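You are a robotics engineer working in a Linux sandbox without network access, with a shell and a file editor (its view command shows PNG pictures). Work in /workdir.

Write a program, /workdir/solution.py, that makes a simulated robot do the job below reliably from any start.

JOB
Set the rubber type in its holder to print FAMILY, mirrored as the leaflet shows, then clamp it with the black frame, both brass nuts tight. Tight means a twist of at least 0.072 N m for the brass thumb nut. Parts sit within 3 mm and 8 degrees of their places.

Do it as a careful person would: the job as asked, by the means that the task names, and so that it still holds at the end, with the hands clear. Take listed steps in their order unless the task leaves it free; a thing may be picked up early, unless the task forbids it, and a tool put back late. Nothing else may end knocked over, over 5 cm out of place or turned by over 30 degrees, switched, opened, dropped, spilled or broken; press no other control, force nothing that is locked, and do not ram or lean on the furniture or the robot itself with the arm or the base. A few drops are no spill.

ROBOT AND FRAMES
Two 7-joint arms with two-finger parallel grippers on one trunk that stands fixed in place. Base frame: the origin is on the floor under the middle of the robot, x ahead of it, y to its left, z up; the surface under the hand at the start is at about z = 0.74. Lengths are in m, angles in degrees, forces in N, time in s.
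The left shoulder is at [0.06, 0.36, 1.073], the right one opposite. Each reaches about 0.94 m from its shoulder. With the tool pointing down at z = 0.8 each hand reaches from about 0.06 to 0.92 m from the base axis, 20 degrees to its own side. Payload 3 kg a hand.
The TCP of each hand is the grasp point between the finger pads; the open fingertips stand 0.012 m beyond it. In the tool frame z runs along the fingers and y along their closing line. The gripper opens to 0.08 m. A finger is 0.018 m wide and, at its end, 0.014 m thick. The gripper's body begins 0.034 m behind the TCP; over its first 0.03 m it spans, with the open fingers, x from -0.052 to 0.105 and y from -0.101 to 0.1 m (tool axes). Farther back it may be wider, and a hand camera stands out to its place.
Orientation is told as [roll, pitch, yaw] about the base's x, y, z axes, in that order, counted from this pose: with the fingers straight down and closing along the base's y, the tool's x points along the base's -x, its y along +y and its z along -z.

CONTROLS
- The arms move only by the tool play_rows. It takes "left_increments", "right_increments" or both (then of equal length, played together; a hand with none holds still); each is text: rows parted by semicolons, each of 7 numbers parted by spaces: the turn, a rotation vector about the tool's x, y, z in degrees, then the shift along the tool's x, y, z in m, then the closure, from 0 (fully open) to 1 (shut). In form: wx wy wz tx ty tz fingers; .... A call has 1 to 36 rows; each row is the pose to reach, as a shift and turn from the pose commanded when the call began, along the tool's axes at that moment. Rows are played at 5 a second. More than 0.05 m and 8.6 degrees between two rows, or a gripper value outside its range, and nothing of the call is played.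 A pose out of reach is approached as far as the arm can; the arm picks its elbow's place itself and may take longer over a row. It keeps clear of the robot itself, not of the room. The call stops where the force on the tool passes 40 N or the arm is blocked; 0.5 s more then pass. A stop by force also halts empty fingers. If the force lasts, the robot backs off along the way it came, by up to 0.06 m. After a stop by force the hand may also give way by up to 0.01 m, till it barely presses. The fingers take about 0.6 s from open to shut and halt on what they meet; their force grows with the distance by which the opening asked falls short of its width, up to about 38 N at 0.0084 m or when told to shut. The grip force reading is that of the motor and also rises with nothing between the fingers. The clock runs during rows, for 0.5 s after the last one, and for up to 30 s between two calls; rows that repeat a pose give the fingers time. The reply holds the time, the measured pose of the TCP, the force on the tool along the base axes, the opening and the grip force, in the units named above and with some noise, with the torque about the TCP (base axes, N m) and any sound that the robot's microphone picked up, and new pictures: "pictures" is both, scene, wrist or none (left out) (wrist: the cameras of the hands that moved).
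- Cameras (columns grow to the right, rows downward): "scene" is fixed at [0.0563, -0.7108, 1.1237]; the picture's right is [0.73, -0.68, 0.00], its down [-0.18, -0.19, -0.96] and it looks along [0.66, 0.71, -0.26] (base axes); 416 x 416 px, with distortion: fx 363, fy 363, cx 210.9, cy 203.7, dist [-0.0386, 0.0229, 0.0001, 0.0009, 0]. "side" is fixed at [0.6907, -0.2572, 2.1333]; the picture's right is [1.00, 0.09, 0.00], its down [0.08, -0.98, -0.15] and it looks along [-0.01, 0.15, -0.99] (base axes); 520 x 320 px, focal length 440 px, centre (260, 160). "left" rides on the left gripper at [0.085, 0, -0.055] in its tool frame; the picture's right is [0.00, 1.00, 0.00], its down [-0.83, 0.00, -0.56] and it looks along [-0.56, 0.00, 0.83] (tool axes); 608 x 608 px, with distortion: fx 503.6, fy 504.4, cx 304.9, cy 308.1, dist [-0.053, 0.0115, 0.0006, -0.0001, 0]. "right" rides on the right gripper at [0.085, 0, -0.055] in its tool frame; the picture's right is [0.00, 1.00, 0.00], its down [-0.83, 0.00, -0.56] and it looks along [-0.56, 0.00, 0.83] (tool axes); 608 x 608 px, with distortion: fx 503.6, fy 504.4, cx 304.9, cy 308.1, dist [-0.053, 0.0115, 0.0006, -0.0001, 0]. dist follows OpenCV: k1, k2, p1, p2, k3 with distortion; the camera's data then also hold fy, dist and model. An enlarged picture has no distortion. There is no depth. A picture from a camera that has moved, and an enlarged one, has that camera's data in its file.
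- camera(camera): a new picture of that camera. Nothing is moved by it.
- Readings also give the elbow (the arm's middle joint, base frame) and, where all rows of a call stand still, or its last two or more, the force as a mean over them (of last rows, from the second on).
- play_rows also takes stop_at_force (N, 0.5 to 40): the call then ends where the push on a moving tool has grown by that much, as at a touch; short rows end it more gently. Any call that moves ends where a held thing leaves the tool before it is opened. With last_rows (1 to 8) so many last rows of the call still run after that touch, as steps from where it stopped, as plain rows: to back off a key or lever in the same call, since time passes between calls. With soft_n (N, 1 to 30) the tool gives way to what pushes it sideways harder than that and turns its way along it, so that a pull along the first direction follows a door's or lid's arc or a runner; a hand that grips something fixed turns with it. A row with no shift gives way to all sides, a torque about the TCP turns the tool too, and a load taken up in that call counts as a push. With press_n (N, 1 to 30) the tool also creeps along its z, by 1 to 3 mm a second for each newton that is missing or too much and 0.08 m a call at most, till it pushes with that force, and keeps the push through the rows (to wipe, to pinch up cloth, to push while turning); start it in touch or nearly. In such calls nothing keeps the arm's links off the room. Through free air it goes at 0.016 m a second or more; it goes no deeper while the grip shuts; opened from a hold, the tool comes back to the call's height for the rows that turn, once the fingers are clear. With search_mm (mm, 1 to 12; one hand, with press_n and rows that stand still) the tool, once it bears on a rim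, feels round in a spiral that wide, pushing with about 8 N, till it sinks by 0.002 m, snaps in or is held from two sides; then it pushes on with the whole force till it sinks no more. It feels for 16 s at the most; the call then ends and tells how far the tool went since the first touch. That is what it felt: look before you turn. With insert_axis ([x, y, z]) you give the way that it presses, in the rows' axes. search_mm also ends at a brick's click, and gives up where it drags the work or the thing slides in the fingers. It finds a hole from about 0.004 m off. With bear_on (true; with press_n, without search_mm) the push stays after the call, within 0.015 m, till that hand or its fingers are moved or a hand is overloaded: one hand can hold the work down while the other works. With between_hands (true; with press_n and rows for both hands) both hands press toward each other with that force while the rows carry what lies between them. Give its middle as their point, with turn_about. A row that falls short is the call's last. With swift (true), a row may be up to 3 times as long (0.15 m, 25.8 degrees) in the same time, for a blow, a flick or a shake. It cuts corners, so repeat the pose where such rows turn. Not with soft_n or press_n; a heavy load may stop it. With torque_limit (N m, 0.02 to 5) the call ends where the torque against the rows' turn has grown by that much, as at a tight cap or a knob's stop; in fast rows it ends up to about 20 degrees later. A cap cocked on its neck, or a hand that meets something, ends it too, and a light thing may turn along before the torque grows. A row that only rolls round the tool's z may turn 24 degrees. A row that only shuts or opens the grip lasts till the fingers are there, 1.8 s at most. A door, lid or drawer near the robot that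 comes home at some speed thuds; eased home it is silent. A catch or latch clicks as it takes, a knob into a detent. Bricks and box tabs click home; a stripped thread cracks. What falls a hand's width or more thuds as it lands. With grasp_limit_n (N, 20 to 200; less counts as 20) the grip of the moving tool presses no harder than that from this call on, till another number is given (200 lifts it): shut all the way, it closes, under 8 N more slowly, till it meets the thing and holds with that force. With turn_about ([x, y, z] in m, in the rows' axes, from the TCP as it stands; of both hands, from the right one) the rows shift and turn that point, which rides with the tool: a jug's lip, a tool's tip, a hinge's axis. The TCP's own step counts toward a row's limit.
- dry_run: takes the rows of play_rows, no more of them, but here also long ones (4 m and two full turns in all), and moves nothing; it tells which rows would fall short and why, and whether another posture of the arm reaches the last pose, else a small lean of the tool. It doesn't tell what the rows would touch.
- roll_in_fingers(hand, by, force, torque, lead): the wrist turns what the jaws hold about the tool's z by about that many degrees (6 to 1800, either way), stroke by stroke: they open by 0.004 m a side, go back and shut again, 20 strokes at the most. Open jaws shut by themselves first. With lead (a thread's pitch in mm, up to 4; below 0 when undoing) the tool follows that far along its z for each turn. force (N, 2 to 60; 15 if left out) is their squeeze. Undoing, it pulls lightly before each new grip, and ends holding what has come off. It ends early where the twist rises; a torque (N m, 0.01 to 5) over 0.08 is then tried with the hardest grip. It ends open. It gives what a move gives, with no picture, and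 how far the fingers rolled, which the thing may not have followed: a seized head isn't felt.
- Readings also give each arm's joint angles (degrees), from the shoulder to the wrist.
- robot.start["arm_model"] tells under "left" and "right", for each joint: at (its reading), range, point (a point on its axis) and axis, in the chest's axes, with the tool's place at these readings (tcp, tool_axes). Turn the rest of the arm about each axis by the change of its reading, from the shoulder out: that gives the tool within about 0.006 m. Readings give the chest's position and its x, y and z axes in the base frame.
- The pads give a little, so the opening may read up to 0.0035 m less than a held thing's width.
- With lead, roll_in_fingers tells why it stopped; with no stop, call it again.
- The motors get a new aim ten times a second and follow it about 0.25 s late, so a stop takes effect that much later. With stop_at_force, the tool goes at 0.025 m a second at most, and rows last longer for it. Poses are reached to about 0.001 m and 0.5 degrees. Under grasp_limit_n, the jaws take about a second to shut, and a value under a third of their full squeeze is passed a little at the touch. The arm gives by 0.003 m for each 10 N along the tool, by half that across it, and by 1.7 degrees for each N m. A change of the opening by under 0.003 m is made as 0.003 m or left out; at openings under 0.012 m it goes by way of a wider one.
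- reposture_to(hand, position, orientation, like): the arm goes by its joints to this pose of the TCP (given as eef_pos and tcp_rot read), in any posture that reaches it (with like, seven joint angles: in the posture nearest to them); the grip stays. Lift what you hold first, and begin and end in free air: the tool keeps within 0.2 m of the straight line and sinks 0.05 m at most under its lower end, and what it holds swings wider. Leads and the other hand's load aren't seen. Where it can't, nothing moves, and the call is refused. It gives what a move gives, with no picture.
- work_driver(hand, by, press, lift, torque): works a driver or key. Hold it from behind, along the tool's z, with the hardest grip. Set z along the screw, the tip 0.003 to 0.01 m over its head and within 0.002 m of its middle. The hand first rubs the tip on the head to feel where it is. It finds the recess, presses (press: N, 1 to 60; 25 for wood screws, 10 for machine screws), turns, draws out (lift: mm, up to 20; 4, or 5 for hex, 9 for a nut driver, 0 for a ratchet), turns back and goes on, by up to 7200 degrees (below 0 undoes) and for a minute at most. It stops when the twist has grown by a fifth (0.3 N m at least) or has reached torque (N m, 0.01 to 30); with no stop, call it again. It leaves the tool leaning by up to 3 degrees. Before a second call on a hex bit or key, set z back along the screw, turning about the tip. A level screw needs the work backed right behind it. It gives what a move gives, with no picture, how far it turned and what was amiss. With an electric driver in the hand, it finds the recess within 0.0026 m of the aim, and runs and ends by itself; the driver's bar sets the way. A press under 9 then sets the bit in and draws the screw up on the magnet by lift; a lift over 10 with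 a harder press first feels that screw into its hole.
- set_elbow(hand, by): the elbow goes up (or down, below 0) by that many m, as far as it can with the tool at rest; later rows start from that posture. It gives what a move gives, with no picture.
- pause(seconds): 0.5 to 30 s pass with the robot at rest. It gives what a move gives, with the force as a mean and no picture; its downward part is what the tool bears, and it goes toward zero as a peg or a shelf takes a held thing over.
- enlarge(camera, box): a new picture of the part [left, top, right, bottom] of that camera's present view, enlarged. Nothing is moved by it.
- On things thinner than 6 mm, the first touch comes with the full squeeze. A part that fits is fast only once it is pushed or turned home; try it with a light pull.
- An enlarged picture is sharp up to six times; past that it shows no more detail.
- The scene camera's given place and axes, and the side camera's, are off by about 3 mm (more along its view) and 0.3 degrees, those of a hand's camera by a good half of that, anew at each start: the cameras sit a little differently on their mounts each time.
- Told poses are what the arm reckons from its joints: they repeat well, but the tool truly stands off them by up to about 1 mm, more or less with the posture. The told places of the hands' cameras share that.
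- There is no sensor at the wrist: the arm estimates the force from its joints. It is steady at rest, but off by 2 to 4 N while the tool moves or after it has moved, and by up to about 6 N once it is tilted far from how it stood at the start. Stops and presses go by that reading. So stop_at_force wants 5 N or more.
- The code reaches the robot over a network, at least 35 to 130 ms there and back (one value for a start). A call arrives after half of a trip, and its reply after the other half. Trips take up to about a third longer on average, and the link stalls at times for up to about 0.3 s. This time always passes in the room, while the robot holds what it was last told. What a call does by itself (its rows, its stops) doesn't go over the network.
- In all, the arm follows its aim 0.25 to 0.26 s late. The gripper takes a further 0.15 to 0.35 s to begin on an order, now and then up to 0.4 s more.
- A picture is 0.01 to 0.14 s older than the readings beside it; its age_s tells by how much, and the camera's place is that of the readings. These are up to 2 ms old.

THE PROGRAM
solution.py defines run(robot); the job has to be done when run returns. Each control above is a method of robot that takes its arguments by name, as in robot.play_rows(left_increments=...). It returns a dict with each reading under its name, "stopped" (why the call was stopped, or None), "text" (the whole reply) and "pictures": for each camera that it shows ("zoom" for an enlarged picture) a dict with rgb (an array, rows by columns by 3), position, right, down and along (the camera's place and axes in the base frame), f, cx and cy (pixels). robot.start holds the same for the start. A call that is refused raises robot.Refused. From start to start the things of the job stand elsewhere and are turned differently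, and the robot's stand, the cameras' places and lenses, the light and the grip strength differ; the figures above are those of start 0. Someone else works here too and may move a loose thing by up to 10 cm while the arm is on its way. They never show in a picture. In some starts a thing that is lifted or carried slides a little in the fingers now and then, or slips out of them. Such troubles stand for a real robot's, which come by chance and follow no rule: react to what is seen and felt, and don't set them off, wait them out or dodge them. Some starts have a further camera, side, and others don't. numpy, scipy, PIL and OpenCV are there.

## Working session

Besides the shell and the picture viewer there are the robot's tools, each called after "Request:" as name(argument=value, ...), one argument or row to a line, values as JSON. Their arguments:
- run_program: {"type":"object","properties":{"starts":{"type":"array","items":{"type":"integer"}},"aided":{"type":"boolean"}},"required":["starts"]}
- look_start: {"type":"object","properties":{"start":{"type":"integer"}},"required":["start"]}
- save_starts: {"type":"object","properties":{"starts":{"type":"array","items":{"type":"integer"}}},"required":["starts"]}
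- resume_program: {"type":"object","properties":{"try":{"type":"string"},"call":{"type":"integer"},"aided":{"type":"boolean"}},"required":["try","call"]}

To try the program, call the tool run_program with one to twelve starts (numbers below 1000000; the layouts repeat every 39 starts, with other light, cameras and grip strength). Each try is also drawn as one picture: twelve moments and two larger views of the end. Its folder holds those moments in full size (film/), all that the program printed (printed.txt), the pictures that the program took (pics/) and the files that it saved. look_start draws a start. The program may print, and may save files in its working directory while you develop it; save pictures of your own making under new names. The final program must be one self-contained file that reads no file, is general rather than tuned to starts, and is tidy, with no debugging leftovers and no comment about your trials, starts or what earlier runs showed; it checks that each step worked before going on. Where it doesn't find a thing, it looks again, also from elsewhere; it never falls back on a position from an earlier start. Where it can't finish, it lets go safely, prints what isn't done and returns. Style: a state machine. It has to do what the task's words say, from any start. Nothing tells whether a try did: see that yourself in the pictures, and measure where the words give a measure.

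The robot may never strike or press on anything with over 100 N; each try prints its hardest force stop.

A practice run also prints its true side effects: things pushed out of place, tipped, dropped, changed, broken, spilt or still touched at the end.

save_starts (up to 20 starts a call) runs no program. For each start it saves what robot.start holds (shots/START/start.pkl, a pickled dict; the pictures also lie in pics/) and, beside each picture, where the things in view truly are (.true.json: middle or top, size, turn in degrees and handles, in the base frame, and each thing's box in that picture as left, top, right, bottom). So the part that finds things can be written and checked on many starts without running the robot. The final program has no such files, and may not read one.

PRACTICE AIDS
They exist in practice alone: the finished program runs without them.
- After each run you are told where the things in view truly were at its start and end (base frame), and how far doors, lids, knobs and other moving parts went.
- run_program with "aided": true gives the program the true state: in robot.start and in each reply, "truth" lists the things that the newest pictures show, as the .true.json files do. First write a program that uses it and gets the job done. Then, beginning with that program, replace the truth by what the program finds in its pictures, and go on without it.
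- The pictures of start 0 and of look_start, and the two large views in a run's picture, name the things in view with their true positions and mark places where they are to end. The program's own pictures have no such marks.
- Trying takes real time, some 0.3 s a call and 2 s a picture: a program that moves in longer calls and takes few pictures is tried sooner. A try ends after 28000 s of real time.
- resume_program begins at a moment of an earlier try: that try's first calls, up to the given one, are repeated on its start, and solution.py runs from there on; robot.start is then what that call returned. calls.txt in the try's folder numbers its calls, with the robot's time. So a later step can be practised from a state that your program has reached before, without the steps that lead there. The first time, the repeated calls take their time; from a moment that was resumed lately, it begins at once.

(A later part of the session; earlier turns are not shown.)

```bash
cd /workdir; grep == tab.txt; grep holder tab.txt; grep board tab.txt; grep leaflet tab.txt; grep frame tab.txt
```

```text
== 0 [0.5512, 0.2756, 1.0496] [0.6526, -0.1955, 0.9896] [0.0, 0.0, 0.0] [0.0, 0.0, 0.0] ['scene', 'right', 'left', 'side'] [0.0001, -0.0001, 1.0729]
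== 1 [0.52, 0.3316, 1.0595] [0.5545, -0.1119, 1.0661] [0.0, 0.0, 0.1] [0.0, 0.0, 0.1] ['scene', 'right', 'left', 'side'] [0.0001, 0.0, 1.0729]
== 2 [0.4829, 0.3022, 1.0437] [0.6769, -0.1616, 0.9882] [0.0, 0.0, 0.0] [0.0, 0.0, 0.0] ['scene', 'right', 'left', 'side'] [-0.0001, -0.0001, 1.073]
== 3 [0.5601, 0.1905, 1.0075] [0.5557, -0.2872, 0.9887] [0.0, 0.0, 0.1] [0.0, 0.0, 0.1] ['scene', 'right', 'left', 'side'] [-0.0002, 0.0001, 1.073]
== 4 [0.5763, 0.2952, 1.0207] [0.5132, -0.1798, 1.0679] [0.0, 0.0, 0.0] [0.0, -0.1, 0.2] ['scene', 'right', 'left', 'side'] [-0.0001, 0.0, 1.073]
== 5 [0.5384, 0.3467, 1.0904] [0.507, -0.1466, 1.0594] [0.0, 0.0, 0.0] [0.0, 0.0, 0.0] ['scene', 'right', 'left', 'side'] [-0.0001, -0.0, 1.0729]
== 6 [0.5812, 0.3436, 1.0522] [0.5996, -0.1705, 1.0443] [0.0, 0.0, -0.1] [0.0, 0.0, 0.0] ['scene', 'right', 'left', 'side'] [0.0002, 0.0, 1.0731]
== 7 [0.5842, 0.3081, 1.0654] [0.5839, -0.1952, 1.0821] [0.0, 0.0, 0.0] [0.0, 0.0, 0.0] ['scene', 'right', 'left', 'side'] [0.0, 0.0001, 1.073]
== 8 [0.4583, 0.2389, 1.0678] [0.5325, -0.245, 1.095] [0.0, 0.0, 0.0] [0.0, 0.0, 0.1] ['scene', 'right', 'left', 'side'] [-0.0001, -0.0, 1.073]
== 9 [0.491, 0.2497, 1.0557] [0.6542, -0.1941, 1.0588] [0.0, 0.1, 0.1] [0.0, 0.0, 0.0] ['scene', 'right', 'left', 'side'] [-0.0001, -0.0, 1.073]
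== 10 [0.5059, 0.3555, 1.0287] [0.6514, -0.1448, 0.996] [0.0, 0.0, 0.0] [-0.1, 0.0, -0.1] ['scene', 'right', 'left', 'side'] [-0.0001, -0.0, 1.0731]
== 11 [0.5879, 0.243, 1.0715] [0.5545, -0.246, 0.9913] [0.0, 0.0, 0.0] [-0.1, -0.1, 0.3] ['scene', 'right', 'left', 'side'] [0.0002, 0.0001, 1.073]
== 12 [0.5126, 0.3372, 1.0865] [0.5736, -0.1787, 1.0309] [0.0, 0.0, 0.1] [0.1, -0.1, 0.0] ['scene', 'right', 'left', 'side'] [-0.0, -0.0002, 1.0729]
== 13 [0.5062, 0.2137, 1.0847] [0.6426, -0.2041, 0.9916] [0.0, 0.0, 0.0] [0.0, 0.0, 0.1] ['scene', 'right', 'left', 'side'] [-0.0, 0.0002, 1.073]
== 14 [0.4868, 0.2695, 1.0486] [0.5565, -0.2095, 1.0924] [0.0, 0.0, 0.0] [0.0, 0.0, 0.0] ['scene', 'right', 'left', 'side'] [-0.0001, 0.0, 1.0729]
== 15 [0.5557, 0.1976, 1.0373] [0.6519, -0.2449, 1.0769] [0.0, 0.0, 0.0] [0.0, -0.1, 0.0] ['scene', 'right', 'left', 'side'] [-0.0, 0.0, 1.0729]
== 16 [0.5513, 0.2847, 1.0034] [0.6236, -0.1932, 0.9966] [0.0, 0.0, 0.0] [0.0, 0.0, 0.1] ['scene', 'right', 'left', 'side'] [-0.0, -0.0001, 1.073]
== 17 [0.5094, 0.2453, 1.0869] [0.4908, -0.2351, 1.0449] [0.0, 0.0, 0.0] [0.0, 0.0, 0.0] ['scene', 'right', 'left', 'side'] [-0.0, -0.0, 1.0731]
== 18 [0.5784, 0.3255, 1.0515] [0.6817, -0.1528, 1.0964] [0.0, 0.0, 0.1] [0.0, -0.1, 0.1] ['scene', 'right', 'left', 'side'] [-0.0, -0.0001, 1.0729]
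== 19 [0.5098, 0.3822, 1.0934] [0.6595, -0.2018, 1.0371] [0.0, 0.0, 0.1] [0.0, 0.0, 0.1] ['scene', 'right', 'left', 'side'] [-0.0001, 0.0001, 1.0728]
== 20 [0.4998, 0.1838, 1.0519] [0.4718, -0.3032, 1.0911] [0.0, 0.0, 0.0] [0.2, -0.1, 0.5] ['scene', 'right', 'left', 'side'] [0.0001, 0.0003, 1.0731]
== 21 [0.5287, 0.2682, 1.0307] [0.5302, -0.2387, 1.0611] [0.0, 0.0, 0.0] [0.0, 0.1, -0.1] ['scene', 'right', 'left', 'side'] [0.0, -0.0, 1.073]
== 22 [0.5339, 0.3361, 1.0924] [0.6425, -0.2145, 1.035] [0.0, -0.1, 0.1] [0.0, 0.0, 0.0] ['scene', 'right', 'left', 'side'] [-0.0, 0.0001, 1.0731]
== 23 [0.5186, 0.3264, 1.0565] [0.6129, -0.1505, 1.0399] [0.0, 0.0, 0.0] [0.0, 0.0, 0.0] ['scene', 'right', 'left', 'side'] [0.0, -0.0001, 1.0728]
== 24 [0.5225, 0.3314, 1.0055] [0.4094, -0.0331, 1.0832] [0.0, 0.0, 0.0] [0.0, 0.0, 0.1] ['scene', 'right', 'left', 'side'] [0.0001, -0.0001, 1.0727]
== 25 [0.5401, 0.3632, 1.0194] [0.5287, -0.1597, 1.0848] [0.0, 0.0, 0.0] [-0.1, -0.2, -0.1] ['scene', 'right', 'left', 'side'] [0.0, 0.0001, 1.073]
== 26 [0.5119, 0.3662, 1.0138] [0.5089, -0.1336, 1.0822] [-0.1, 0.0, 0.1] [0.0, 0.0, -0.1] ['scene', 'right', 'left', 'side'] [0.0001, 0.0001, 1.073]
== 27 [0.5839, 0.2815, 1.077] [0.5325, -0.1176, 1.0025] [0.0, 0.0, 0.1] [0.0, 0.0, 0.0] ['scene', 'right', 'left', 'side'] [-0.0, -0.0002, 1.0731]
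== 28 [0.489, 0.2432, 1.0329] [0.6237, -0.2461, 1.0792] [0.0, 0.0, 0.1] [0.0, 0.0, 0.1] ['scene', 'right', 'left', 'side'] [-0.0001, 0.0001, 1.0727]
== 29 [0.495, 0.3011, 1.0443] [0.5784, -0.1482, 1.0477] [-0.1, 0.0, 0.2] [0.0, 0.0, 0.0] ['scene', 'right', 'left', 'side'] [0.0001, -0.0001, 1.0729]
== 30 [0.6749, 0.1657, 1.0028] [0.483, -0.2809, 1.057] [0.0, 0.0, 0.0] [0.0, 0.0, 0.0] ['scene', 'right', 'left', 'side'] [0.0001, 0.0, 1.0731]
== 31 [0.5521, 0.257, 1.0365] [0.6292, -0.2677, 1.0612] [0.0, 0.0, 0.0] [0.0, 0.0, 0.0] ['scene', 'right', 'left', 'side'] [0.0, 0.0, 1.073]
== 32 [0.5137, 0.2518, 1.0839] [0.6554, -0.2316, 1.0741] [0.0, 0.0, 0.0] [0.1, 0.0, 0.1] ['scene', 'right', 'left', 'side'] [-0.0, 0.0001, 1.0729]
== 33 [0.4791, 0.3054, 1.0755] [0.5143, -0.2017, 1.0829] [0.0, 0.0, 0.1] [0.0, 0.0, 0.0] ['scene', 'right', 'left', 'side'] [0.0, 0.0, 1.0728]
== 34 [0.5146, 0.2725, 1.0505] [0.5852, -0.2579, 1.01] [0.0, 0.0, -0.1] [0.0, 0.0, 0.0] ['scene', 'right', 'left', 'side'] [0.0, -0.0, 1.0731]
== 35 [0.6269, 0.1827, 1.08] [0.6024, -0.3239, 1.0393] [0.0, 0.0, 0.0] [0.0, 0.0, 0.0] ['scene', 'right', 'left', 'side'] [0.0001, 0.0, 1.0731]
== 36 [0.5928, 0.2912, 1.0596] [0.5294, -0.2293, 1.096] [0.0, 0.0, 0.1] [0.0, 0.0, 0.1] ['scene', 'right', 'left', 'side'] [0.0, 0.0001, 1.073]
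== 37 [0.6147, 0.2534, 1.0408] [0.617, -0.3207, 1.054] [0.0, 0.0, 0.0] [0.0, 0.0, 0.0] ['scene', 'right', 'left', 'side'] [0.0001, 0.0, 1.073]
== 38 [0.5644, 0.1843, 1.0338] [0.5358, -0.2432, 1.0675] [0.0, -0.1, 0.0] [0.0, 0.0, 0.0] ['scene', 'right', 'left', 'side'] [0.0002, -0.0001, 1.0731]
    metal type holder [0.665, -0.07, 0.764] [0.256, 0.056, 0.031] -90.0 0 [0.749, 0.78]
    metal type holder [0.615, 0.03, 0.764] [0.256, 0.056, 0.031] -90.0 0 [0.749, 0.78]
    metal type holder [0.615, 0.03, 0.764] [0.256, 0.056, 0.031] -90.0 0 [0.749, 0.78]
    metal type holder [0.615, -0.12, 0.764] [0.256, 0.056, 0.031] -90.0 0 [0.749, 0.78]
    metal type holder [0.615, -0.12, 0.764] [0.256, 0.056, 0.031] -90.0 0 [0.749, 0.78]
    metal type holder [0.665, 0.03, 0.764] [0.256, 0.056, 0.031] -90.0 0 [0.749, 0.78]
    metal type holder [0.665, -0.02, 0.764] [0.256, 0.056, 0.031] -90.0 0 [0.749, 0.78]
    metal type holder [0.665, 0.03, 0.764] [0.256, 0.056, 0.031] -90.0 0 [0.749, 0.78]
    metal type holder [0.615, -0.07, 0.764] [0.256, 0.056, 0.031] -90.0 0 [0.749, 0.78]
    metal type holder [0.615, -0.02, 0.764] [0.256, 0.056, 0.031] -90.0 0 [0.749, 0.78]
    metal type holder [0.665, 0.03, 0.764] [0.256, 0.056, 0.031] -90.0 0 [0.749, 0.78]
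    metal type holder [0.615, -0.07, 0.764] [0.256, 0.056, 0.031] -90.0 0 [0.749, 0.78]
    metal type holder [0.665, 0.03, 0.764] [0.256, 0.056, 0.031] -90.0 0 [0.749, 0.78]
    metal type holder [0.615, -0.07, 0.764] [0.256, 0.056, 0.031] -90.0 0 [0.749, 0.78]
    metal type holder [0.615, -0.12, 0.764] [0.256, 0.056, 0.031] -90.0 0 [0.749, 0.78]
    metal type holder [0.615, -0.02, 0.764] [0.256, 0.056, 0.031] -90.0 0 [0.749, 0.78]
    metal type holder [0.615, 0.03, 0.764] [0.256, 0.056, 0.031] -90.0 0 [0.749, 0.78]
    metal type holder [0.615, -0.07, 0.764] [0.256, 0.056, 0.031] -90.0 0 [0.749, 0.78]
    metal type holder [0.615, 0.03, 0.764] [0.256, 0.056, 0.031] -90.0 0 [0.749, 0.78]
    metal type holder [0.665, 0.03, 0.764] [0.256, 0.056, 0.031] -90.0 0 [0.749, 0.78]
    metal type holder [0.665, -0.12, 0.764] [0.256, 0.056, 0.031] -90.0 0 [0.749, 0.78]
    metal type holder [0.715, -0.02, 0.764] [0.256, 0.056, 0.031] -90.0 0 [0.749, 0.78]
    metal type holder [0.715, -0.02, 0.764] [0.256, 0.056, 0.031] -90.0 0 [0.749, 0.78]
    metal type holder [0.615, -0.02, 0.764] [0.256, 0.056, 0.031] -90.0 0 [0.749, 0.78]
    metal type holder [0.615, 0.08, 0.764] [0.256, 0.056, 0.031] -90.0 0 [0.749, 0.78]
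    metal type holder [0.615, 0.03, 0.764] [0.256, 0.056, 0.031] -90.0 0 [0.749, 0.78]
    metal type holder [0.665, 0.03, 0.764] [0.256, 0.056, 0.031] -90.0 0 [0.749, 0.78]
    metal type holder [0.615, -0.02, 0.764] [0.256, 0.056, 0.031] -90.0 0 [0.749, 0.78]
    metal type holder [0.615, -0.07, 0.764] [0.256, 0.056, 0.031] -90.0 0 [0.749, 0.78]
    metal type holder [0.615, 0.03, 0.764] [0.256, 0.056, 0.031] -90.0 0 [0.749, 0.78]
    metal type holder [0.615, -0.17, 0.764] [0.256, 0.056, 0.031] -90.0 0 [0.749, 0.78]
    metal type holder [0.715, -0.12, 0.764] [0.256, 0.056, 0.031] -90.0 0 [0.749, 0.78]
    metal type holder [0.615, -0.07, 0.764] [0.256, 0.056, 0.031] -90.0 0 [0.749, 0.78]
    metal type holder [0.665, 0.03, 0.764] [0.256, 0.056, 0.031] -90.0 0 [0.749, 0.78]
    metal type holder [0.665, -0.07, 0.764] [0.256, 0.056, 0.031] -90.0 0 [0.749, 0.78]
    metal type holder [0.665, -0.12, 0.764] [0.256, 0.056, 0.031] -90.0 0 [0.749, 0.78]
    metal type holder [0.615, 0.03, 0.764] [0.256, 0.056, 0.031] -90.0 0 [0.749, 0.78]
    metal type holder [0.615, -0.12, 0.764] [0.256, 0.056, 0.031] -90.0 0 [0.749, 0.78]
    metal type holder [0.665, -0.07, 0.764] [0.256, 0.056, 0.031] -90.0 0 [0.749, 0.78]
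    rubber type board [0.69, -0.07, 0.748] [0.62, 0.25, 0.016] -90.0 0 [0.74, 0.756]
    rubber type board [0.64, 0.03, 0.748] [0.62, 0.25, 0.016] -90.0 0 [0.74, 0.756]
    rubber type board [0.64, 0.03, 0.748] [0.62, 0.25, 0.016] -90.0 0 [0.74, 0.756]
    rubber type board [0.64, -0.12, 0.748] [0.62, 0.25, 0.016] -90.0 0 [0.74, 0.756]
    rubber type board [0.64, -0.12, 0.748] [0.62, 0.25, 0.016] -90.0 0 [0.74, 0.756]
    rubber type board [0.69, 0.03, 0.748] [0.62, 0.25, 0.016] -90.0 0 [0.74, 0.756]
    rubber type board [0.69, -0.02, 0.748] [0.62, 0.25, 0.016] -90.0 0 [0.74, 0.756]
    rubber type board [0.69, 0.03, 0.748] [0.62, 0.25, 0.016] -90.0 0 [0.74, 0.756]
    rubber type board [0.64, -0.07, 0.748] [0.62, 0.25, 0.016] -90.0 0 [0.74, 0.756]
    rubber type board [0.64, -0.02, 0.748] [0.62, 0.25, 0.016] -90.0 0 [0.74, 0.756]
    rubber type board [0.69, 0.03, 0.748] [0.62, 0.25, 0.016] -90.0 0 [0.74, 0.756]
    rubber type board [0.64, -0.07, 0.748] [0.62, 0.25, 0.016] -90.0 0 [0.74, 0.756]
    rubber type board [0.69, 0.03, 0.748] [0.62, 0.25, 0.016] -90.0 0 [0.74, 0.756]
    rubber type board [0.64, -0.07, 0.748] [0.62, 0.25, 0.016] -90.0 0 [0.74, 0.756]
    rubber type board [0.64, -0.12, 0.748] [0.62, 0.25, 0.016] -90.0 0 [0.74, 0.756]
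    rubber type board [0.64, -0.02, 0.748] [0.62, 0.25, 0.016] -90.0 0 [0.74, 0.756]
    rubber type board [0.64, 0.03, 0.748] [0.62, 0.25, 0.016] -90.0 0 [0.74, 0.756]
    rubber type board [0.64, -0.07, 0.748] [0.62, 0.25, 0.016] -90.0 0 [0.74, 0.756]
    rubber type board [0.64, 0.03, 0.748] [0.62, 0.25, 0.016] -90.0 0 [0.74, 0.756]
    rubber type board [0.69, 0.03, 0.748] [0.62, 0.25, 0.016] -90.0 0 [0.74, 0.756]
    rubber type board [0.69, -0.12, 0.748] [0.62, 0.25, 0.016] -90.0 0 [0.74, 0.756]
    rubber type board [0.74, -0.02, 0.748] [0.62, 0.25, 0.016] -90.0 0 [0.74, 0.756]
    rubber type board [0.74, -0.02, 0.748] [0.62, 0.25, 0.016] -90.0 0 [0.74, 0.756]
    rubber type board [0.64, -0.02, 0.748] [0.62, 0.25, 0.016] -90.0 0 [0.74, 0.756]
    rubber type board [0.64, 0.08, 0.748] [0.62, 0.25, 0.016] -90.0 0 [0.74, 0.756]
    rubber type board [0.64, 0.03, 0.748] [0.62, 0.25, 0.016] -90.0 0 [0.74, 0.756]
    rubber type board [0.69, 0.03, 0.748] [0.62, 0.25, 0.016] -90.0 0 [0.74, 0.756]
    rubber type board [0.64, -0.02, 0.748] [0.62, 0.25, 0.016] -90.0 0 [0.74, 0.756]
    rubber type board [0.64, -0.07, 0.748] [0.62, 0.25, 0.016] -90.0 0 [0.74, 0.756]
    rubber type board [0.64, 0.03, 0.748] [0.62, 0.25, 0.016] -90.0 0 [0.74, 0.756]
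    rubber type board [0.64, -0.17, 0.748] [0.62, 0.25, 0.016] -90.0 0 [0.74, 0.756]
    rubber type board [0.74, -0.12, 0.748] [0.62, 0.25, 0.016] -90.0 0 [0.74, 0.756]
    rubber type board [0.64, -0.07, 0.748] [0.62, 0.25, 0.016] -90.0 0 [0.74, 0.756]
    rubber type board [0.69, 0.03, 0.748] [0.62, 0.25, 0.016] -90.0 0 [0.74, 0.756]
    rubber type board [0.69, -0.07, 0.748] [0.62, 0.25, 0.016] -90.0 0 [0.74, 0.756]
    rubber type board [0.69, -0.12, 0.748] [0.62, 0.25, 0.016] -90.0 0 [0.74, 0.756]
    rubber type board [0.64, 0.03, 0.748] [0.62, 0.25, 0.016] -90.0 0 [0.74, 0.756]
    rubber type board [0.64, -0.12, 0.748] [0.62, 0.25, 0.016] -90.0 0 [0.74, 0.756]
    rubber type board [0.69, -0.07, 0.748] [0.62, 0.25, 0.016] -90.0 0 [0.74, 0.756]
    word stamp leaflet [0.947, -0.034, 0.873] [0.42, 0.193, 0.265] -91.0 0 [0.74, 1.005]
    word stamp leaflet [0.917, 0.077, 0.873] [0.42, 0.193, 0.265] -90.0 0 [0.74, 1.005]
    word stamp leaflet [0.915, -0.12, 0.873] [0.42, 0.193, 0.265] -90.0 0 [0.74, 1.005]
    word stamp leaflet [0.915, -0.02, 0.873] [0.42, 0.193, 0.265] -90.0 0 [0.74, 1.005]
    word stamp leaflet [0.965, 0.03, 0.873] [0.42, 0.193, 0.265] -90.0 0 [0.74, 1.005]
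    word stamp leaflet [0.918, -0.124, 0.873] [0.42, 0.193, 0.265] -89.0 0 [0.74, 1.005]
    word stamp leaflet [0.903, -0.012, 0.873] [0.42, 0.193, 0.265] -91.0 0 [0.74, 1.005]
    word stamp leaflet [0.914, -0.137, 0.873] [0.42, 0.193, 0.265] -90.0 0 [0.74, 1.005]
    word stamp leaflet [0.918, -0.04, 0.873] [0.42, 0.193, 0.265] -90.0 0 [0.74, 1.005]
    word stamp leaflet [0.915, 0.03, 0.873] [0.42, 0.193, 0.265] -90.0 0 [0.74, 1.005]
    word stamp leaflet [0.915, 0.03, 0.873] [0.42, 0.193, 0.265] -90.0 0 [0.74, 1.005]
    word stamp leaflet [0.953, 0.055, 0.873] [0.42, 0.193, 0.265] -89.0 0 [0.74, 1.005]
    word stamp leaflet [0.915, -0.012, 0.873] [0.42, 0.193, 0.265] -91.0 0 [0.74, 1.005]
    word stamp leaflet [0.915, -0.003, 0.873] [0.42, 0.193, 0.265] -90.0 0 [0.74, 1.005]
    word stamp leaflet [0.916, -0.125, 0.873] [0.42, 0.193, 0.265] -90.0 0 [0.74, 1.005]
    word stamp leaflet [0.915, -0.17, 0.873] [0.42, 0.193, 0.265] -90.0 0 [0.74, 1.005]
    word stamp leaflet [0.917, -0.05, 0.873] [0.42, 0.193, 0.265] -90.0 0 [0.74, 1.005]
    black clamp frame [0.787, -0.05, 0.753] [0.252, 0.046, 0.008] -99.0 0 [0.749, 0.757]
    black clamp frame [0.72, 0.03, 0.753] [0.252, 0.046, 0.008] -90.0 0 [0.749, 0.757]
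    black clamp frame [0.705, 0.146, 0.753] [0.252, 0.046, 0.008] 98.0 0 [0.749, 0.757]
    black clamp frame [0.72, -0.12, 0.753] [0.252, 0.046, 0.008] -90.0 0 [0.749, 0.757]
    black clamp frame [0.72, -0.12, 0.753] [0.252, 0.046, 0.008] -90.0 0 [0.749, 0.757]
    black clamp frame [0.77, 0.03, 0.753] [0.252, 0.046, 0.008] -90.0 0 [0.749, 0.757]
    black clamp frame [0.77, -0.02, 0.753] [0.252, 0.046, 0.008] -90.0 0 [0.749, 0.757]
    black clamp frame [0.785, 0.061, 0.753] [0.252, 0.046, 0.008] -104.0 0 [0.749, 0.757]
    black clamp frame [0.719, -0.042, 0.753] [0.252, 0.046, 0.008] 88.0 0 [0.749, 0.757]
    black clamp frame [0.757, -0.071, 0.753] [0.252, 0.046, 0.008] -90.0 0 [0.749, 0.757]
    black clamp frame [0.77, 0.03, 0.753] [0.252, 0.046, 0.008] -90.0 0 [0.749, 0.757]
    black clamp frame [0.72, -0.07, 0.753] [0.252, 0.046, 0.008] -90.0 0 [0.749, 0.757]
    black clamp frame [0.803, 0.009, 0.753] [0.252, 0.046, 0.008] 79.0 0 [0.749, 0.757]
    black clamp frame [0.72, -0.07, 0.753] [0.252, 0.046, 0.008] -90.0 0 [0.749, 0.757]
    black clamp frame [0.72, -0.12, 0.753] [0.252, 0.046, 0.008] -90.0 0 [0.749, 0.757]
    black clamp frame [0.72, -0.02, 0.753] [0.252, 0.046, 0.008] -90.0 0 [0.749, 0.757]
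    black clamp frame [0.754, 0.011, 0.753] [0.252, 0.046, 0.008] 103.0 0 [0.749, 0.757]
    black clamp frame [0.715, -0.034, 0.753] [0.252, 0.046, 0.008] 101.0 0 [0.749, 0.757]
    black clamp frame [0.72, 0.03, 0.753] [0.252, 0.046, 0.008] -90.0 0 [0.749, 0.757]
    black clamp frame [0.77, 0.03, 0.753] [0.252, 0.046, 0.008] -90.0 0 [0.749, 0.757]
    black clamp frame [0.755, -0.155, 0.753] [0.252, 0.046, 0.008] 78.0 0 [0.749, 0.757]
    black clamp frame [0.82, -0.02, 0.753] [0.252, 0.046, 0.008] -90.0 0 [0.749, 0.757]
    black clamp frame [0.82, -0.02, 0.753] [0.252, 0.046, 0.008] -90.0 0 [0.749, 0.757]
    black clamp frame [0.744, -0.007, 0.753] [0.252, 0.046, 0.008] 75.0 0 [0.749, 0.757]
    black clamp frame [0.699, 0.055, 0.753] [0.252, 0.046, 0.008] -90.0 0 [0.749, 0.757]
    black clamp frame [0.72, 0.03, 0.753] [0.252, 0.046, 0.008] -90.0 0 [0.749, 0.757]
    black clamp frame [0.79, 0.062, 0.753] [0.252, 0.046, 0.008] 100.0 0 [0.749, 0.757]
    black clamp frame [0.72, -0.02, 0.753] [0.252, 0.046, 0.008] -90.0 0 [0.749, 0.757]
    black clamp frame [0.72, -0.07, 0.753] [0.252, 0.046, 0.008] -90.0 0 [0.749, 0.757]
    black clamp frame [0.72, 0.03, 0.753] [0.252, 0.046, 0.008] -90.0 0 [0.749, 0.757]
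    black clamp frame [0.72, -0.17, 0.753] [0.252, 0.046, 0.008] -90.0 0 [0.749, 0.757]
    black clamp frame [0.82, -0.12, 0.753] [0.252, 0.046, 0.008] -90.0 0 [0.749, 0.757]
    black clamp frame [0.72, -0.07, 0.753] [0.252, 0.046, 0.008] -90.0 0 [0.749, 0.757]
    black clamp frame [0.77, 0.03, 0.753] [0.252, 0.046, 0.008] -90.0 0 [0.749, 0.757]
    black clamp frame [0.77, -0.07, 0.753] [0.252, 0.046, 0.008] -90.0 0 [0.749, 0.757]
    black clamp frame [0.77, -0.12, 0.753] [0.252, 0.046, 0.008] -90.0 0 [0.749, 0.757]
    black clamp frame [0.72, 0.03, 0.753] [0.252, 0.046, 0.008] -90.0 0 [0.749, 0.757]
    black clamp frame [0.72, -0.12, 0.753] [0.252, 0.046, 0.008] -90.0 0 [0.749, 0.757]
    black clamp frame [0.77, -0.07, 0.753] [0.252, 0.046, 0.008] -90.0 0 [0.749, 0.757]
```

```bash
cd /workdir; cat > tab2.py <<'E'
import json,pickle,glob
for i in range(39):
    t=json.load(open(f'shots/{i}/pics/000_scene.true.json'))['things']
    h=[x for x in t if 'holder' in x['name']][0]['centre']
    out=[]
    for x in t:
        if x['tilt']!=0:
            out.append(f"{x['name'].split()[-1]}:t{x['tilt']} y{x['yaw']:.0f} rel({x['centre'][0]-h[0]:.3f},{x['centre'][1]-h[1]:.3f},{x['centre'][2]})")
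    print(i,h[:2],len([x for x in t if 'sticker' not in x['name']]),' | '.join(out))
E
python3 tab2.py; cat tab.txt | awk '{$1=$1};1' | grep -v == | sed 's/\[.*//' | sort | uniq -c
```

```text
0 [0.665, -0.07] 12 a:t18 y35 rel(0.109,-0.325,0.761) | y:t26 y72 rel(0.164,-0.221,0.761)
1 [0.615, 0.03] 11 i:t90 y-18 rel(0.183,0.090,0.751) | y:t90 y-3 rel(0.186,0.051,0.751)
2 [0.615, 0.03] 12 
3 [0.615, -0.12] 12 m:t90 y85 rel(0.082,0.335,0.751) | i:t90 y-144 rel(0.172,-0.104,0.751) | nut:t90 y87 rel(0.161,-0.275,0.75)
4 [0.615, -0.12] 11 m:t101 y180 rel(0.147,0.340,0.754) | i:t90 y-31 rel(0.185,-0.218,0.751)
5 [0.665, 0.03] 11 a:t90 y132 rel(-0.027,-0.334,0.751) | l:t20 y156 rel(-0.038,0.329,0.76)
6 [0.665, -0.02] 11 l:t20 y149 rel(0.118,0.323,0.761)
7 [0.665, 0.03] 11 
8 [0.615, -0.07] 11 y:t17 y-123 rel(0.166,-0.113,0.76)
9 [0.615, -0.02] 12 f:t19 y54 rel(0.164,0.138,0.761)
10 [0.665, 0.03] 12 m:t19 y-173 rel(0.047,0.328,0.76)
11 [0.615, -0.07] 12 
12 [0.665, 0.03] 11 a:t90 y-115 rel(0.081,-0.347,0.751)
13 [0.615, -0.07] 12 m:t20 y-5 rel(-0.016,0.327,0.76)
14 [0.615, -0.12] 12 i:t30 y83 rel(0.160,-0.159,0.762) | l:t90 y132 rel(-0.034,0.341,0.751)
15 [0.615, -0.02] 12 f:t18 y-99 rel(0.170,-0.082,0.76) | a:t21 y165 rel(0.056,-0.326,0.76) | m:t25 y40 rel(-0.045,0.320,0.762) | i:t20 y-42 rel(0.163,-0.215,0.761) | y:t17 y-132 rel(0.169,0.025,0.76)
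16 [0.615, 0.03] 12 y:t20 y-71 rel(0.169,-0.202,0.76)
17 [0.615, -0.07] 11 
18 [0.615, 0.03] 12 i:t16 y55 rel(0.169,-0.030,0.76)
19 [0.665, 0.03] 13 m:t90 y-114 rel(-0.028,0.347,0.751) | nut:t39 y-104 rel(0.156,0.214,0.751)
20 [0.665, -0.12] 11 y:t17 y-122 rel(0.167,-0.209,0.76)
21 [0.715, -0.02] 11 nut:t32 y15 rel(0.158,0.157,0.75)
22 [0.715, -0.02] 11 
23 [0.615, -0.02] 12 a:t20 y-27 rel(0.013,-0.328,0.76) | i:t90 y13 rel(0.181,-0.189,0.751)
24 [0.615, 0.08] 11 m:t90 y146 rel(0.070,0.335,0.751)
25 [0.615, 0.03] 11 f:t90 y145 rel(0.189,0.218,0.751) | m:t33 y-7 rel(-0.054,0.321,0.761) | i:t18 y91 rel(0.168,-0.116,0.76) | nut:t31 y-163 rel(0.143,-0.319,0.75)
26 [0.665, 0.03] 11 i:t16 y73 rel(0.170,-0.219,0.76) | l:t90 y55 rel(0.131,0.345,0.751)
27 [0.615, -0.02] 12 a:t22 y-167 rel(-0.045,-0.325,0.76) | i:t15 y61 rel(0.170,-0.171,0.76)
28 [0.615, -0.07] 12 l:t22 y-59 rel(0.161,0.277,0.761) | y:t20 y69 rel(0.168,-0.201,0.76)
29 [0.615, 0.03] 11 f:t19 y111 rel(0.165,0.117,0.761) | m:t90 y-75 rel(-0.036,0.346,0.751) | i:t90 y-136 rel(0.179,-0.063,0.751)
30 [0.615, -0.17] 12 a:t90 y-54 rel(0.038,-0.340,0.751) | i:t90 y43 rel(0.181,-0.177,0.751)
31 [0.715, -0.12] 11 i:t90 y-138 rel(0.174,-0.213,0.751)
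32 [0.615, -0.07] 12 a:t19 y-65 rel(0.164,-0.291,0.761) | i:t19 y63 rel(0.170,-0.189,0.76)
33 [0.665, 0.03] 11 f:t90 y-20 rel(0.187,0.011,0.751) | l:t15 y-49 rel(0.170,0.308,0.76)
34 [0.665, -0.07] 11 i:t90 y26 rel(0.178,-0.167,0.751) | l:t90 y118 rel(0.124,0.333,0.751) | y:t19 y125 rel(0.164,-0.110,0.761)
35 [0.665, -0.12] 11 f:t90 y-38 rel(0.179,0.031,0.751)
36 [0.615, 0.03] 11 y:t90 y14 rel(0.192,-0.077,0.751)
37 [0.615, -0.12] 11 i:t90 y158 rel(0.174,-0.156,0.751)
38 [0.665, -0.07] 11 nut:t90 y89 rel(0.162,0.217,0.75)
     39 black clamp frame 
     78 brass thumb nut 
      2 foam sticker c 
     15 foam sticker f 
     15 foam sticker p 
      8 foam sticker r 
      1 foam sticker u 
     39 metal type holder 
      1 red foam heart 
     39 rubber type a 
     39 rubber type board 
     39 rubber type f 
     39 rubber type i 
     39 rubber type l 
     39 rubber type m 
     39 rubber type y 
     17 word stamp leaflet 
```

Request:
look_start(
  start=3,
)

```text
t: 0.0
left_eef_pos: [0.5601, 0.1905, 1.0075]
left_tcp_rot: [0.0, 0.0, 0.1]
left_force: [0.0, 0.0, 0.0]
left_torque: [0.0, 0.0, 0.0]
left_opening: 0.0799
left_gripper_force: 0.1
left_joint angles: [14.2, 0.9, 4.5, 127.3, -0.1, 51.7, 18.9]
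left_elbow: [0.143, 0.3323, 1.3877]
right_eef_pos: [0.5557, -0.2872, 0.9887]
right_tcp_rot: [0.0, 0.0, 0.1]
right_force: [0.0, 0.0, 0.0]
right_torque: [0.0, 0.0, 0.0]
right_opening: 0.0799
right_gripper_force: 0.1
right_joint angles: [4.7, -1.8, 3.6, 133.9, 0.1, 47.9, 8.2]
right_elbow: [0.132, -0.3492, 1.3909]
chest position: [-0.0002, 0.0001, 1.073]
chest axes: [[1.0, 0.0004, 0.0], [-0.0004, 1.0, 0.0], [0.0, 0.0, 1.0]]
pictures: runs/003_start3/pics/000_scene.png, runs/003_start3/pics/000_right.png, runs/003_start3/pics/000_left.png, runs/003_start3/pics/000_side.png
```

View /workdir/runs/003_start3/pics/000_right.png

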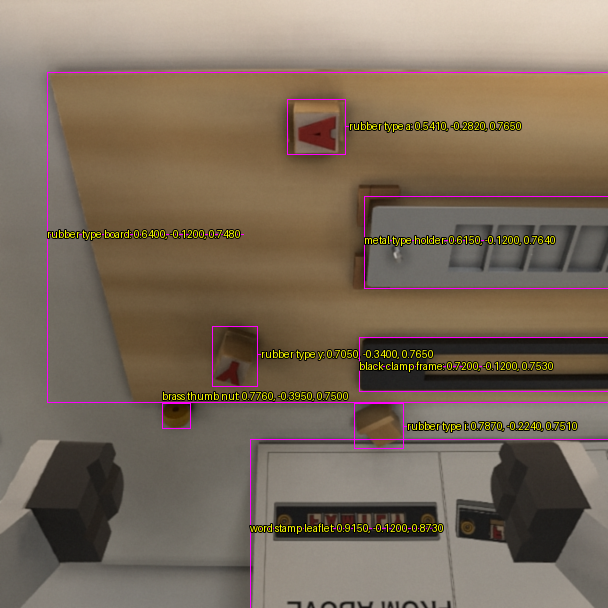

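View /workdir/runs/003_start3/pics/000_left.png

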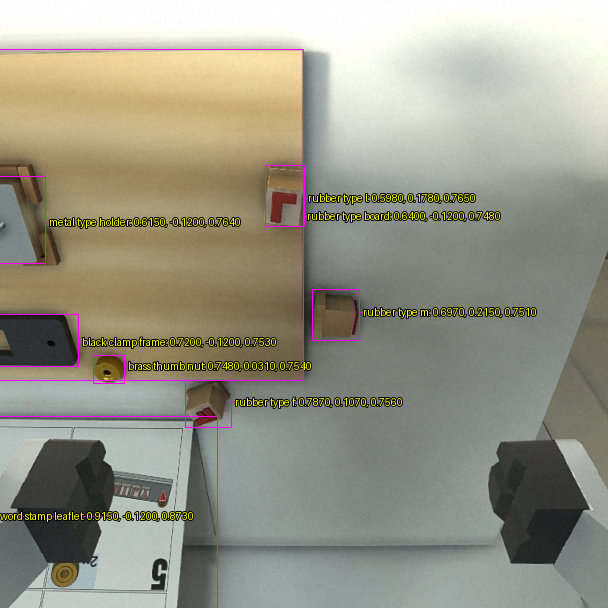

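```bash
mkdir -p /workdir/dev; cd /workdir; cat > dev/base.py <<'E'
import numpy as np, cv2, pickle, math
from scipy.spatial.transform import Rotation as Rot
R0=np.diag([-1.,1,-1])
def ori(r=0,p=0,y=0): return Rot.from_euler('xyz',[r,p,y],degrees=True).as_matrix()@R0
class Arm:
    def __init__(s,robot,side):
        s.r=robot; s.side=side; s.last=robot.start; s.g=1-robot.start[side+'_opening']/0.08; s.g=min(max(s.g,0),1)
    def pose(s):
        return np.array(s.last[s.side+'_eef_pos']), ori(*s.last[s.side+'_tcp_rot'])
    def rows(s,p,R,g=None,v=0.04,w=7,hold=1):
        p0,Ra=s.pose()
        g=s.g if g is None else g
        d=Ra.T@(np.array(p)-p0); rv=Rot.from_matrix(Ra.T@R).as_rotvec(degrees=True)
        n=max(1,int(math.ceil(max(np.linalg.norm(d)/v,np.linalg.norm(rv)/w))))
        fr=[(i+1)/n for i in range(n)]+[1]*hold
        return ';'.join(' '.join(f'{x:.5f}' for x in [*(rv*f),*(d*f),g]) for f in fr)
    def go(s,p,R,g=None,v=0.04,w=7,hold=1,pictures='none',**k):
        rows=s.rows(p,R,g,v,w,hold)
        if g is not None: s.g=g
        s.last=s.r.play_rows(**{s.side+'_increments':rows},pictures=pictures,**k)
        return s.last
    def look(s): return s.r.camera(camera=s.side)
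def find(tr,name): return [t for t in tr if name in t['name']]
E
cat dev/base.py > solution.py; cat >> solution.py <<'E'
def run(robot):
    tr=robot.start['truth']; print(type(tr), tr)
    L=Arm(robot,'left'); R=Arm(robot,'right')
    log=[]
    def shot(a):
        r=a.look(); log.append(r); return r
    r=R.go([0.62,-0.05,1.0],ori(0,-35,0)); print(r['text']); 
    r=shot(R); print(r['text'], r.keys())
    for box in ([0,0,304,304],[304,0,608,304],[0,200,304,504],[304,200,608,504]):
        r=robot.enlarge(camera='right',box=box); log.append(r)
    print(r['text'],{k:(v if k!='rgb' else v.shape) for k,v in r['pictures']['zoom'].items()})
    r=R.go([0.64,-0.07,0.90],ori(0,34,0)); print(r['text']); shot(R)
    r=R.go([0.64,-0.14,0.85],ori(0,34,0)); shot(R)
    r=R.go([0.64,-0.14,0.82],ori(0,0,0)); shot(R)
    r=R.go([0.74,-0.12,0.82],ori(0,0,0)); shot(R)
    r=R.go([0.75,-0.287,0.83],ori(0,0,0)); shot(R)
    r=R.go([0.605,-0.319,0.80],ori(0,0,0)); shot(R)
    r=L.go([0.62,0.18,0.82],ori(0,0,0)); shot(L)
    r=L.go([0.59,0.18,0.78],ori(0,-30,0)); shot(L)
    pickle.dump(log,open('log.pkl','wb'))
E
```

```text
(no output)
```

Request:
run_program(
  starts=[0],
  aided=true,
)

```text
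start 0: the program ran to its end; ended at 18 s after 22 calls; force stops 0; side effects: none; picture: runs/004_start0/film.png
truly, at the start (base frame, m): rubber type f middle [0.784, 0.125, 0.765], turned 15.0 degrees; rubber type a middle [0.774, -0.395, 0.761], turned 35.0 degrees; rubber type m middle [0.805, 0.264, 0.756], turned 94.0 degrees; rubber type i middle [0.752, -0.287, 0.765], turned 57.0 degrees; rubber type l middle [0.623, 0.18, 0.765], turned -87.0 degrees; rubber type y middle [0.829, -0.291, 0.761], turned 72.0 degrees; black clamp frame middle [0.787, -0.05, 0.753], turned -99.0 degrees; brass thumb nut middle [0.68, 0.13, 0.754], turned -90.0 degrees; brass thumb nut middle [0.605, -0.319, 0.754], turned 3.0 degrees; metal type holder middle [0.665, -0.07, 0.764], turned -90.0 degrees; rubber type board middle [0.69, -0.07, 0.748], turned -90.0 degrees; word stamp leaflet middle [0.947, -0.034, 0.873], turned -91.0 degrees; foam sticker f middle [0.64, -0.573, 0.754], turned -90.0 degrees
truly, at the end (base frame, m): rubber type f middle [0.784, 0.125, 0.765], turned 15.0 degrees; rubber type a middle [0.774, -0.395, 0.761], turned 35.0 degrees; rubber type m middle [0.805, 0.264, 0.756], turned 94.0 degrees; rubber type i middle [0.752, -0.287, 0.765], turned 57.0 degrees; rubber type l middle [0.623, 0.18, 0.765], turned -87.0 degrees; rubber type y middle [0.829, -0.291, 0.761], turned 72.0 degrees; black clamp frame middle [0.787, -0.05, 0.753], turned -99.0 degrees; brass thumb nut middle [0.68, 0.13, 0.754], turned -90.0 degrees; brass thumb nut middle [0.605, -0.319, 0.754], turned 3.0 degrees; foam sticker f middle [0.64, -0.573, 0.754], turned -90.0 degrees; metal type holder middle [0.665, -0.07, 0.764], turned -90.0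 degrees; rubber type board middle [0.69, -0.07, 0.748], turned -90.0 degrees; word stamp leaflet middle [0.947, -0.034, 0.873], turned -91.0 degrees
yaw': 3.0, 'tilt': 0, 'foot_top_z': [0.749, 0.76]}, {'name': 'metal type holder', 'centre': [0.665, -0.07, 0.764], 'size': [0.256, 0.056, 0.031], 'yaw': -90.0, 'tilt': 0, 'foot_top_z': [0.749, 0.78]}, {'name': 'rubber type board', 'centre': [0.69, -0.07, 0.748], 'size': [0.62, 0.25, 0.016], 'yaw': -90.0, 'tilt': 0, 'foot_top_z': [0.74, 0.756]}, {'name': 'word stamp leaflet', 'centre': [0.947, -0.034, 0.873], 'size': [0.42, 0.193, 0.265], 'yaw': -91.0, 'tilt': 0, 'foot_top_z': [0.74, 1.005]}, {'name': 'foam sticker f', 'centre': [0.64, -0.573, 0.754], 'size': [0.029, 0.04, 0.007], 'yaw': -90.0, 'tilt': 0, 'foot_top_z': [0.751, 0.758]}]
t: 1.8
left_eef_pos: [0.5511, 0.2757, 1.0496]
left_tcp_rot: [0.0, 0.0, 0.0]
left_force: [-1.7, -0.5, 0.7]
left_torque: [0.02, -0.18, 0.01]
left_opening: 0.08
left_gripper_force: 0.1
left_joint angles: [4.7, -7.0, 4.9, 130.0, 0.7, 57.0, 9.2]
left_elbow: [0.1019, 0.3489, 1.3972]
right_eef_pos: [0.6197, -0.0497, 0.9997]
right_tcp_rot: [0.1, -34.7, 0.1]
right_force: [-0.4, -2.0, -0.4]
right_torque: [0.16, -0.21, -0.04]
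right_opening: 0.08
right_gripper_force: 0.1
right_joint angles: [31.6, 11.8, -3.3, 123.1, -48.4, 20.3, 70.7]
right_elbow: [0.1862, -0.2881, 1.3649]
right joints allow a turn about the tool's z of: [50.0, -280.0]
chest position: [-0.0, -0.0001, 1.0729]
chest axes: [[1.0, 0.0001, 0.0001], [-0.0001, 1.0, 0.0], [-0.0001, 0.0, 1.0]]
taken dict_keys(['stopped', 'text', 'taken', 'truth', 'pictures'])
1.95 times; it has an f, cx and cy of its own {'position': array([ 0.5176, -0.0489,  0.9965]), 'right': array([-0.0018,  1.    ,  0.0018]), 'down': array([ 0.3606, -0.001 ,  0.9327]), 'along': array([ 0.9327,  0.0023, -0.3606]), 'f': 982.1, 'cx': 1.7, 'cy': 216.1, 'age_s': 0.109, 'rgb': (608, 608, 3)}
t: 4.9
left_eef_pos: [0.5514, 0.2756, 1.0495]
left_tcp_rot: [0.0, 0.0, 0.0]
left_force: [0.3, -0.4, 1.2]
left_torque: [0.06, 0.02, 0.03]
left_opening: 0.08
left_gripper_force: 0.0
left_joint angles: [4.7, -7.0, 4.9, 130.0, 0.7, 57.0, 9.2]
left_elbow: [0.1019, 0.3489, 1.3972]
right_eef_pos: [0.641, -0.0706, 0.9009]
right_tcp_rot: [-0.1, 33.8, -0.3]
right_force: [1.0, 0.6, -1.4]
right_torque: [-0.03, 0.1, 0.17]
right_opening: 0.08
right_gripper_force: 0.0
right_joint angles: [14.8, 51.2, 12.2, 65.2, 4.3, 95.3, 24.6]
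right_elbow: [0.3421, -0.2669, 1.2081]
right joints allow a turn about the tool's z of: [100.0, -250.0]
chest position: [0.0002, -0.0001, 1.0729]
chest axes: [[1.0, 0.0, -0.0001], [0.0, 1.0, 0.0], [0.0001, 0.0, 1.0]]
```

```bash
cd /workdir; ls -R runs/004_start0; cat runs/004_start0/calls.txt | cut -c1-200
```

```text
runs/004_start0:
calls.txt
film
film.png
log.pkl
pics
printed.txt
solution.py

runs/004_start0/film:
00_0s.png
01_0s.png
02_7s.png
03_7s.png
04_7s.png
05_12s.png
06_12s.png
07_17s.png
08_17s.png
09_17s.png
10_18s.png
11_18s.png

runs/004_start0/pics:
000_left.json
000_left.png
000_right.json
000_right.png
000_scene.json
000_scene.png
000_side.json
000_side.png
002_right.json
002_right.png
003_zoom.json
003_zoom.png
004_zoom.json
004_zoom.png
005_zoom.json
005_zoom.png
006_zoom.json
006_zoom.png
008_right.json
008_right.png
011_right.json
011_right.png
013_right.json
013_right.png
015_right.json
015_right.png
018_right.json
018_right.png
020_right.json
020_right.png
022_left.json
022_left.png
025_left.json
025_left.png
1 1.8 s play_rows
2 1.9 s camera
3 1.9 s enlarge
4 2.0 s enlarge
5 2.1 s enlarge
6 2.1 s enlarge
7 4.9 s play_rows
8 5.0 s camera
9 6.5 s play_rows
10 6.6 s camera
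11 8.4 s play_rows
12 8.4 s camera
13 9.8 s play_rows
14 9.9 s camera
15 11.8 s play_rows
16 11.8 s camera
17 13.4 s play_rows
18 13.5 s camera
19 15.7 s play_rows
20 15.7 s camera
21 17.5 s play_rows
22 17.5 s camera
```

View /workdir/runs/004_start0/film.png

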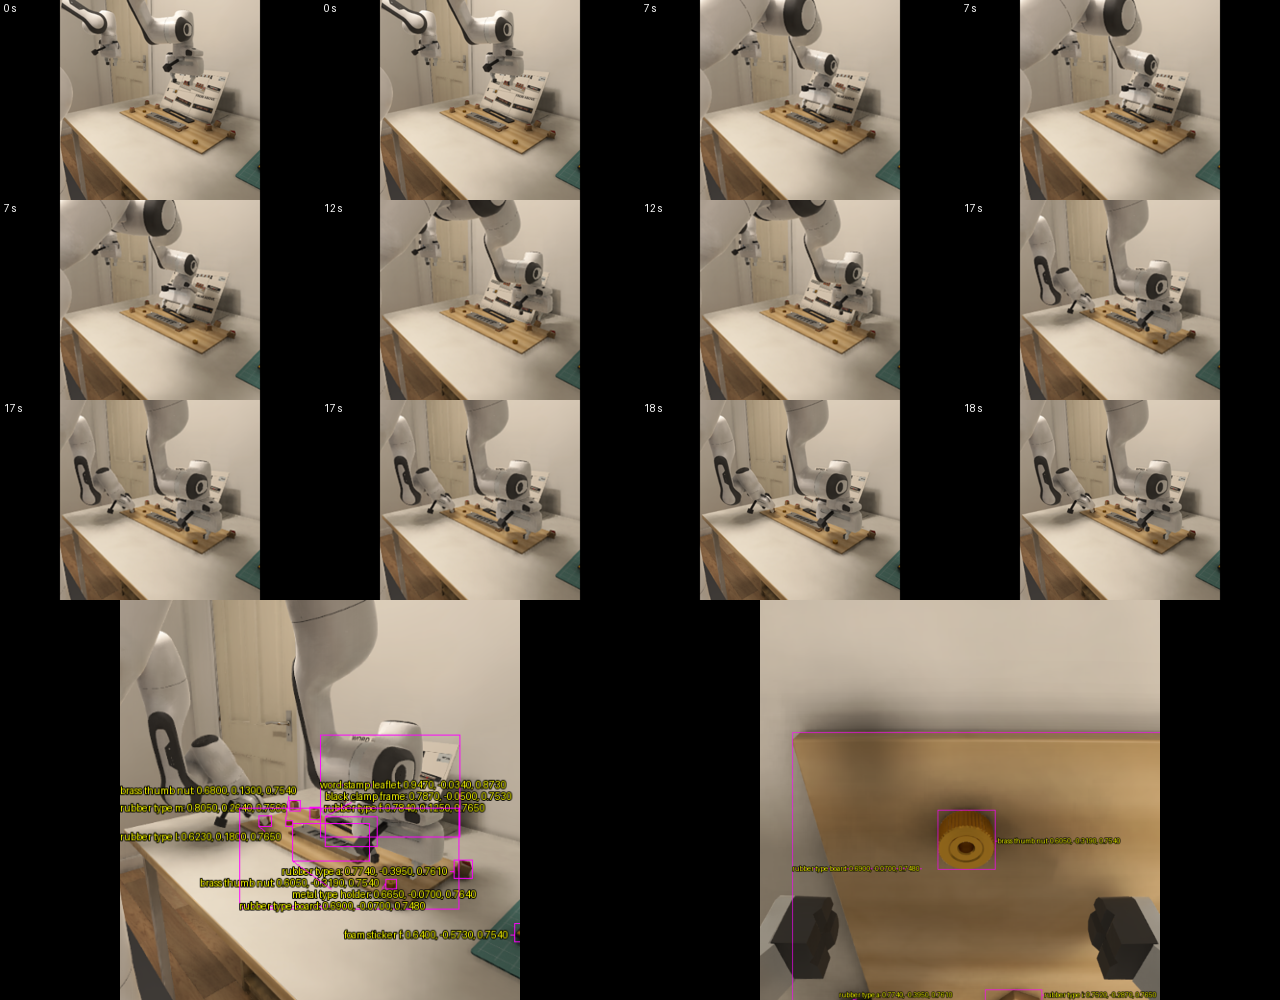

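```bash
cd /workdir; cat > dev/mont.py <<'E'
import sys,cv2,numpy as np
def mont(files,out,cols=2,rot=False,size=None):
    ims=[cv2.imread(f) if isinstance(f,str) else f for f in files]
    if rot: ims=[i[::-1,::-1] for i in ims]
    if size: ims=[cv2.resize(i,(size,size),interpolation=cv2.INTER_AREA) for i in ims]
    H=max(i.shape[0] for i in ims); W=max(i.shape[1] for i in ims)
    rows=(len(ims)+cols-1)//cols
    M=np.zeros((rows*H,cols*W,3),np.uint8)
    for k,i in enumerate(ims): M[k//cols*H:k//cols*H+i.shape[0],k%cols*W:k%cols*W+i.shape[1]]=i
    cv2.imwrite(out,M)
if __name__=='__main__':
    a=sys.argv
    mont(a[5:],a[1],int(a[2]),a[3]=='1',int(a[4]) or None)
E
cd runs/004_start0/pics; python3 /workdir/dev/mont.py /tmp/a.png 2 1 0 002_right.png 003_zoom.png 006_zoom.png 005_zoom.png
```

```text
(no output)
```

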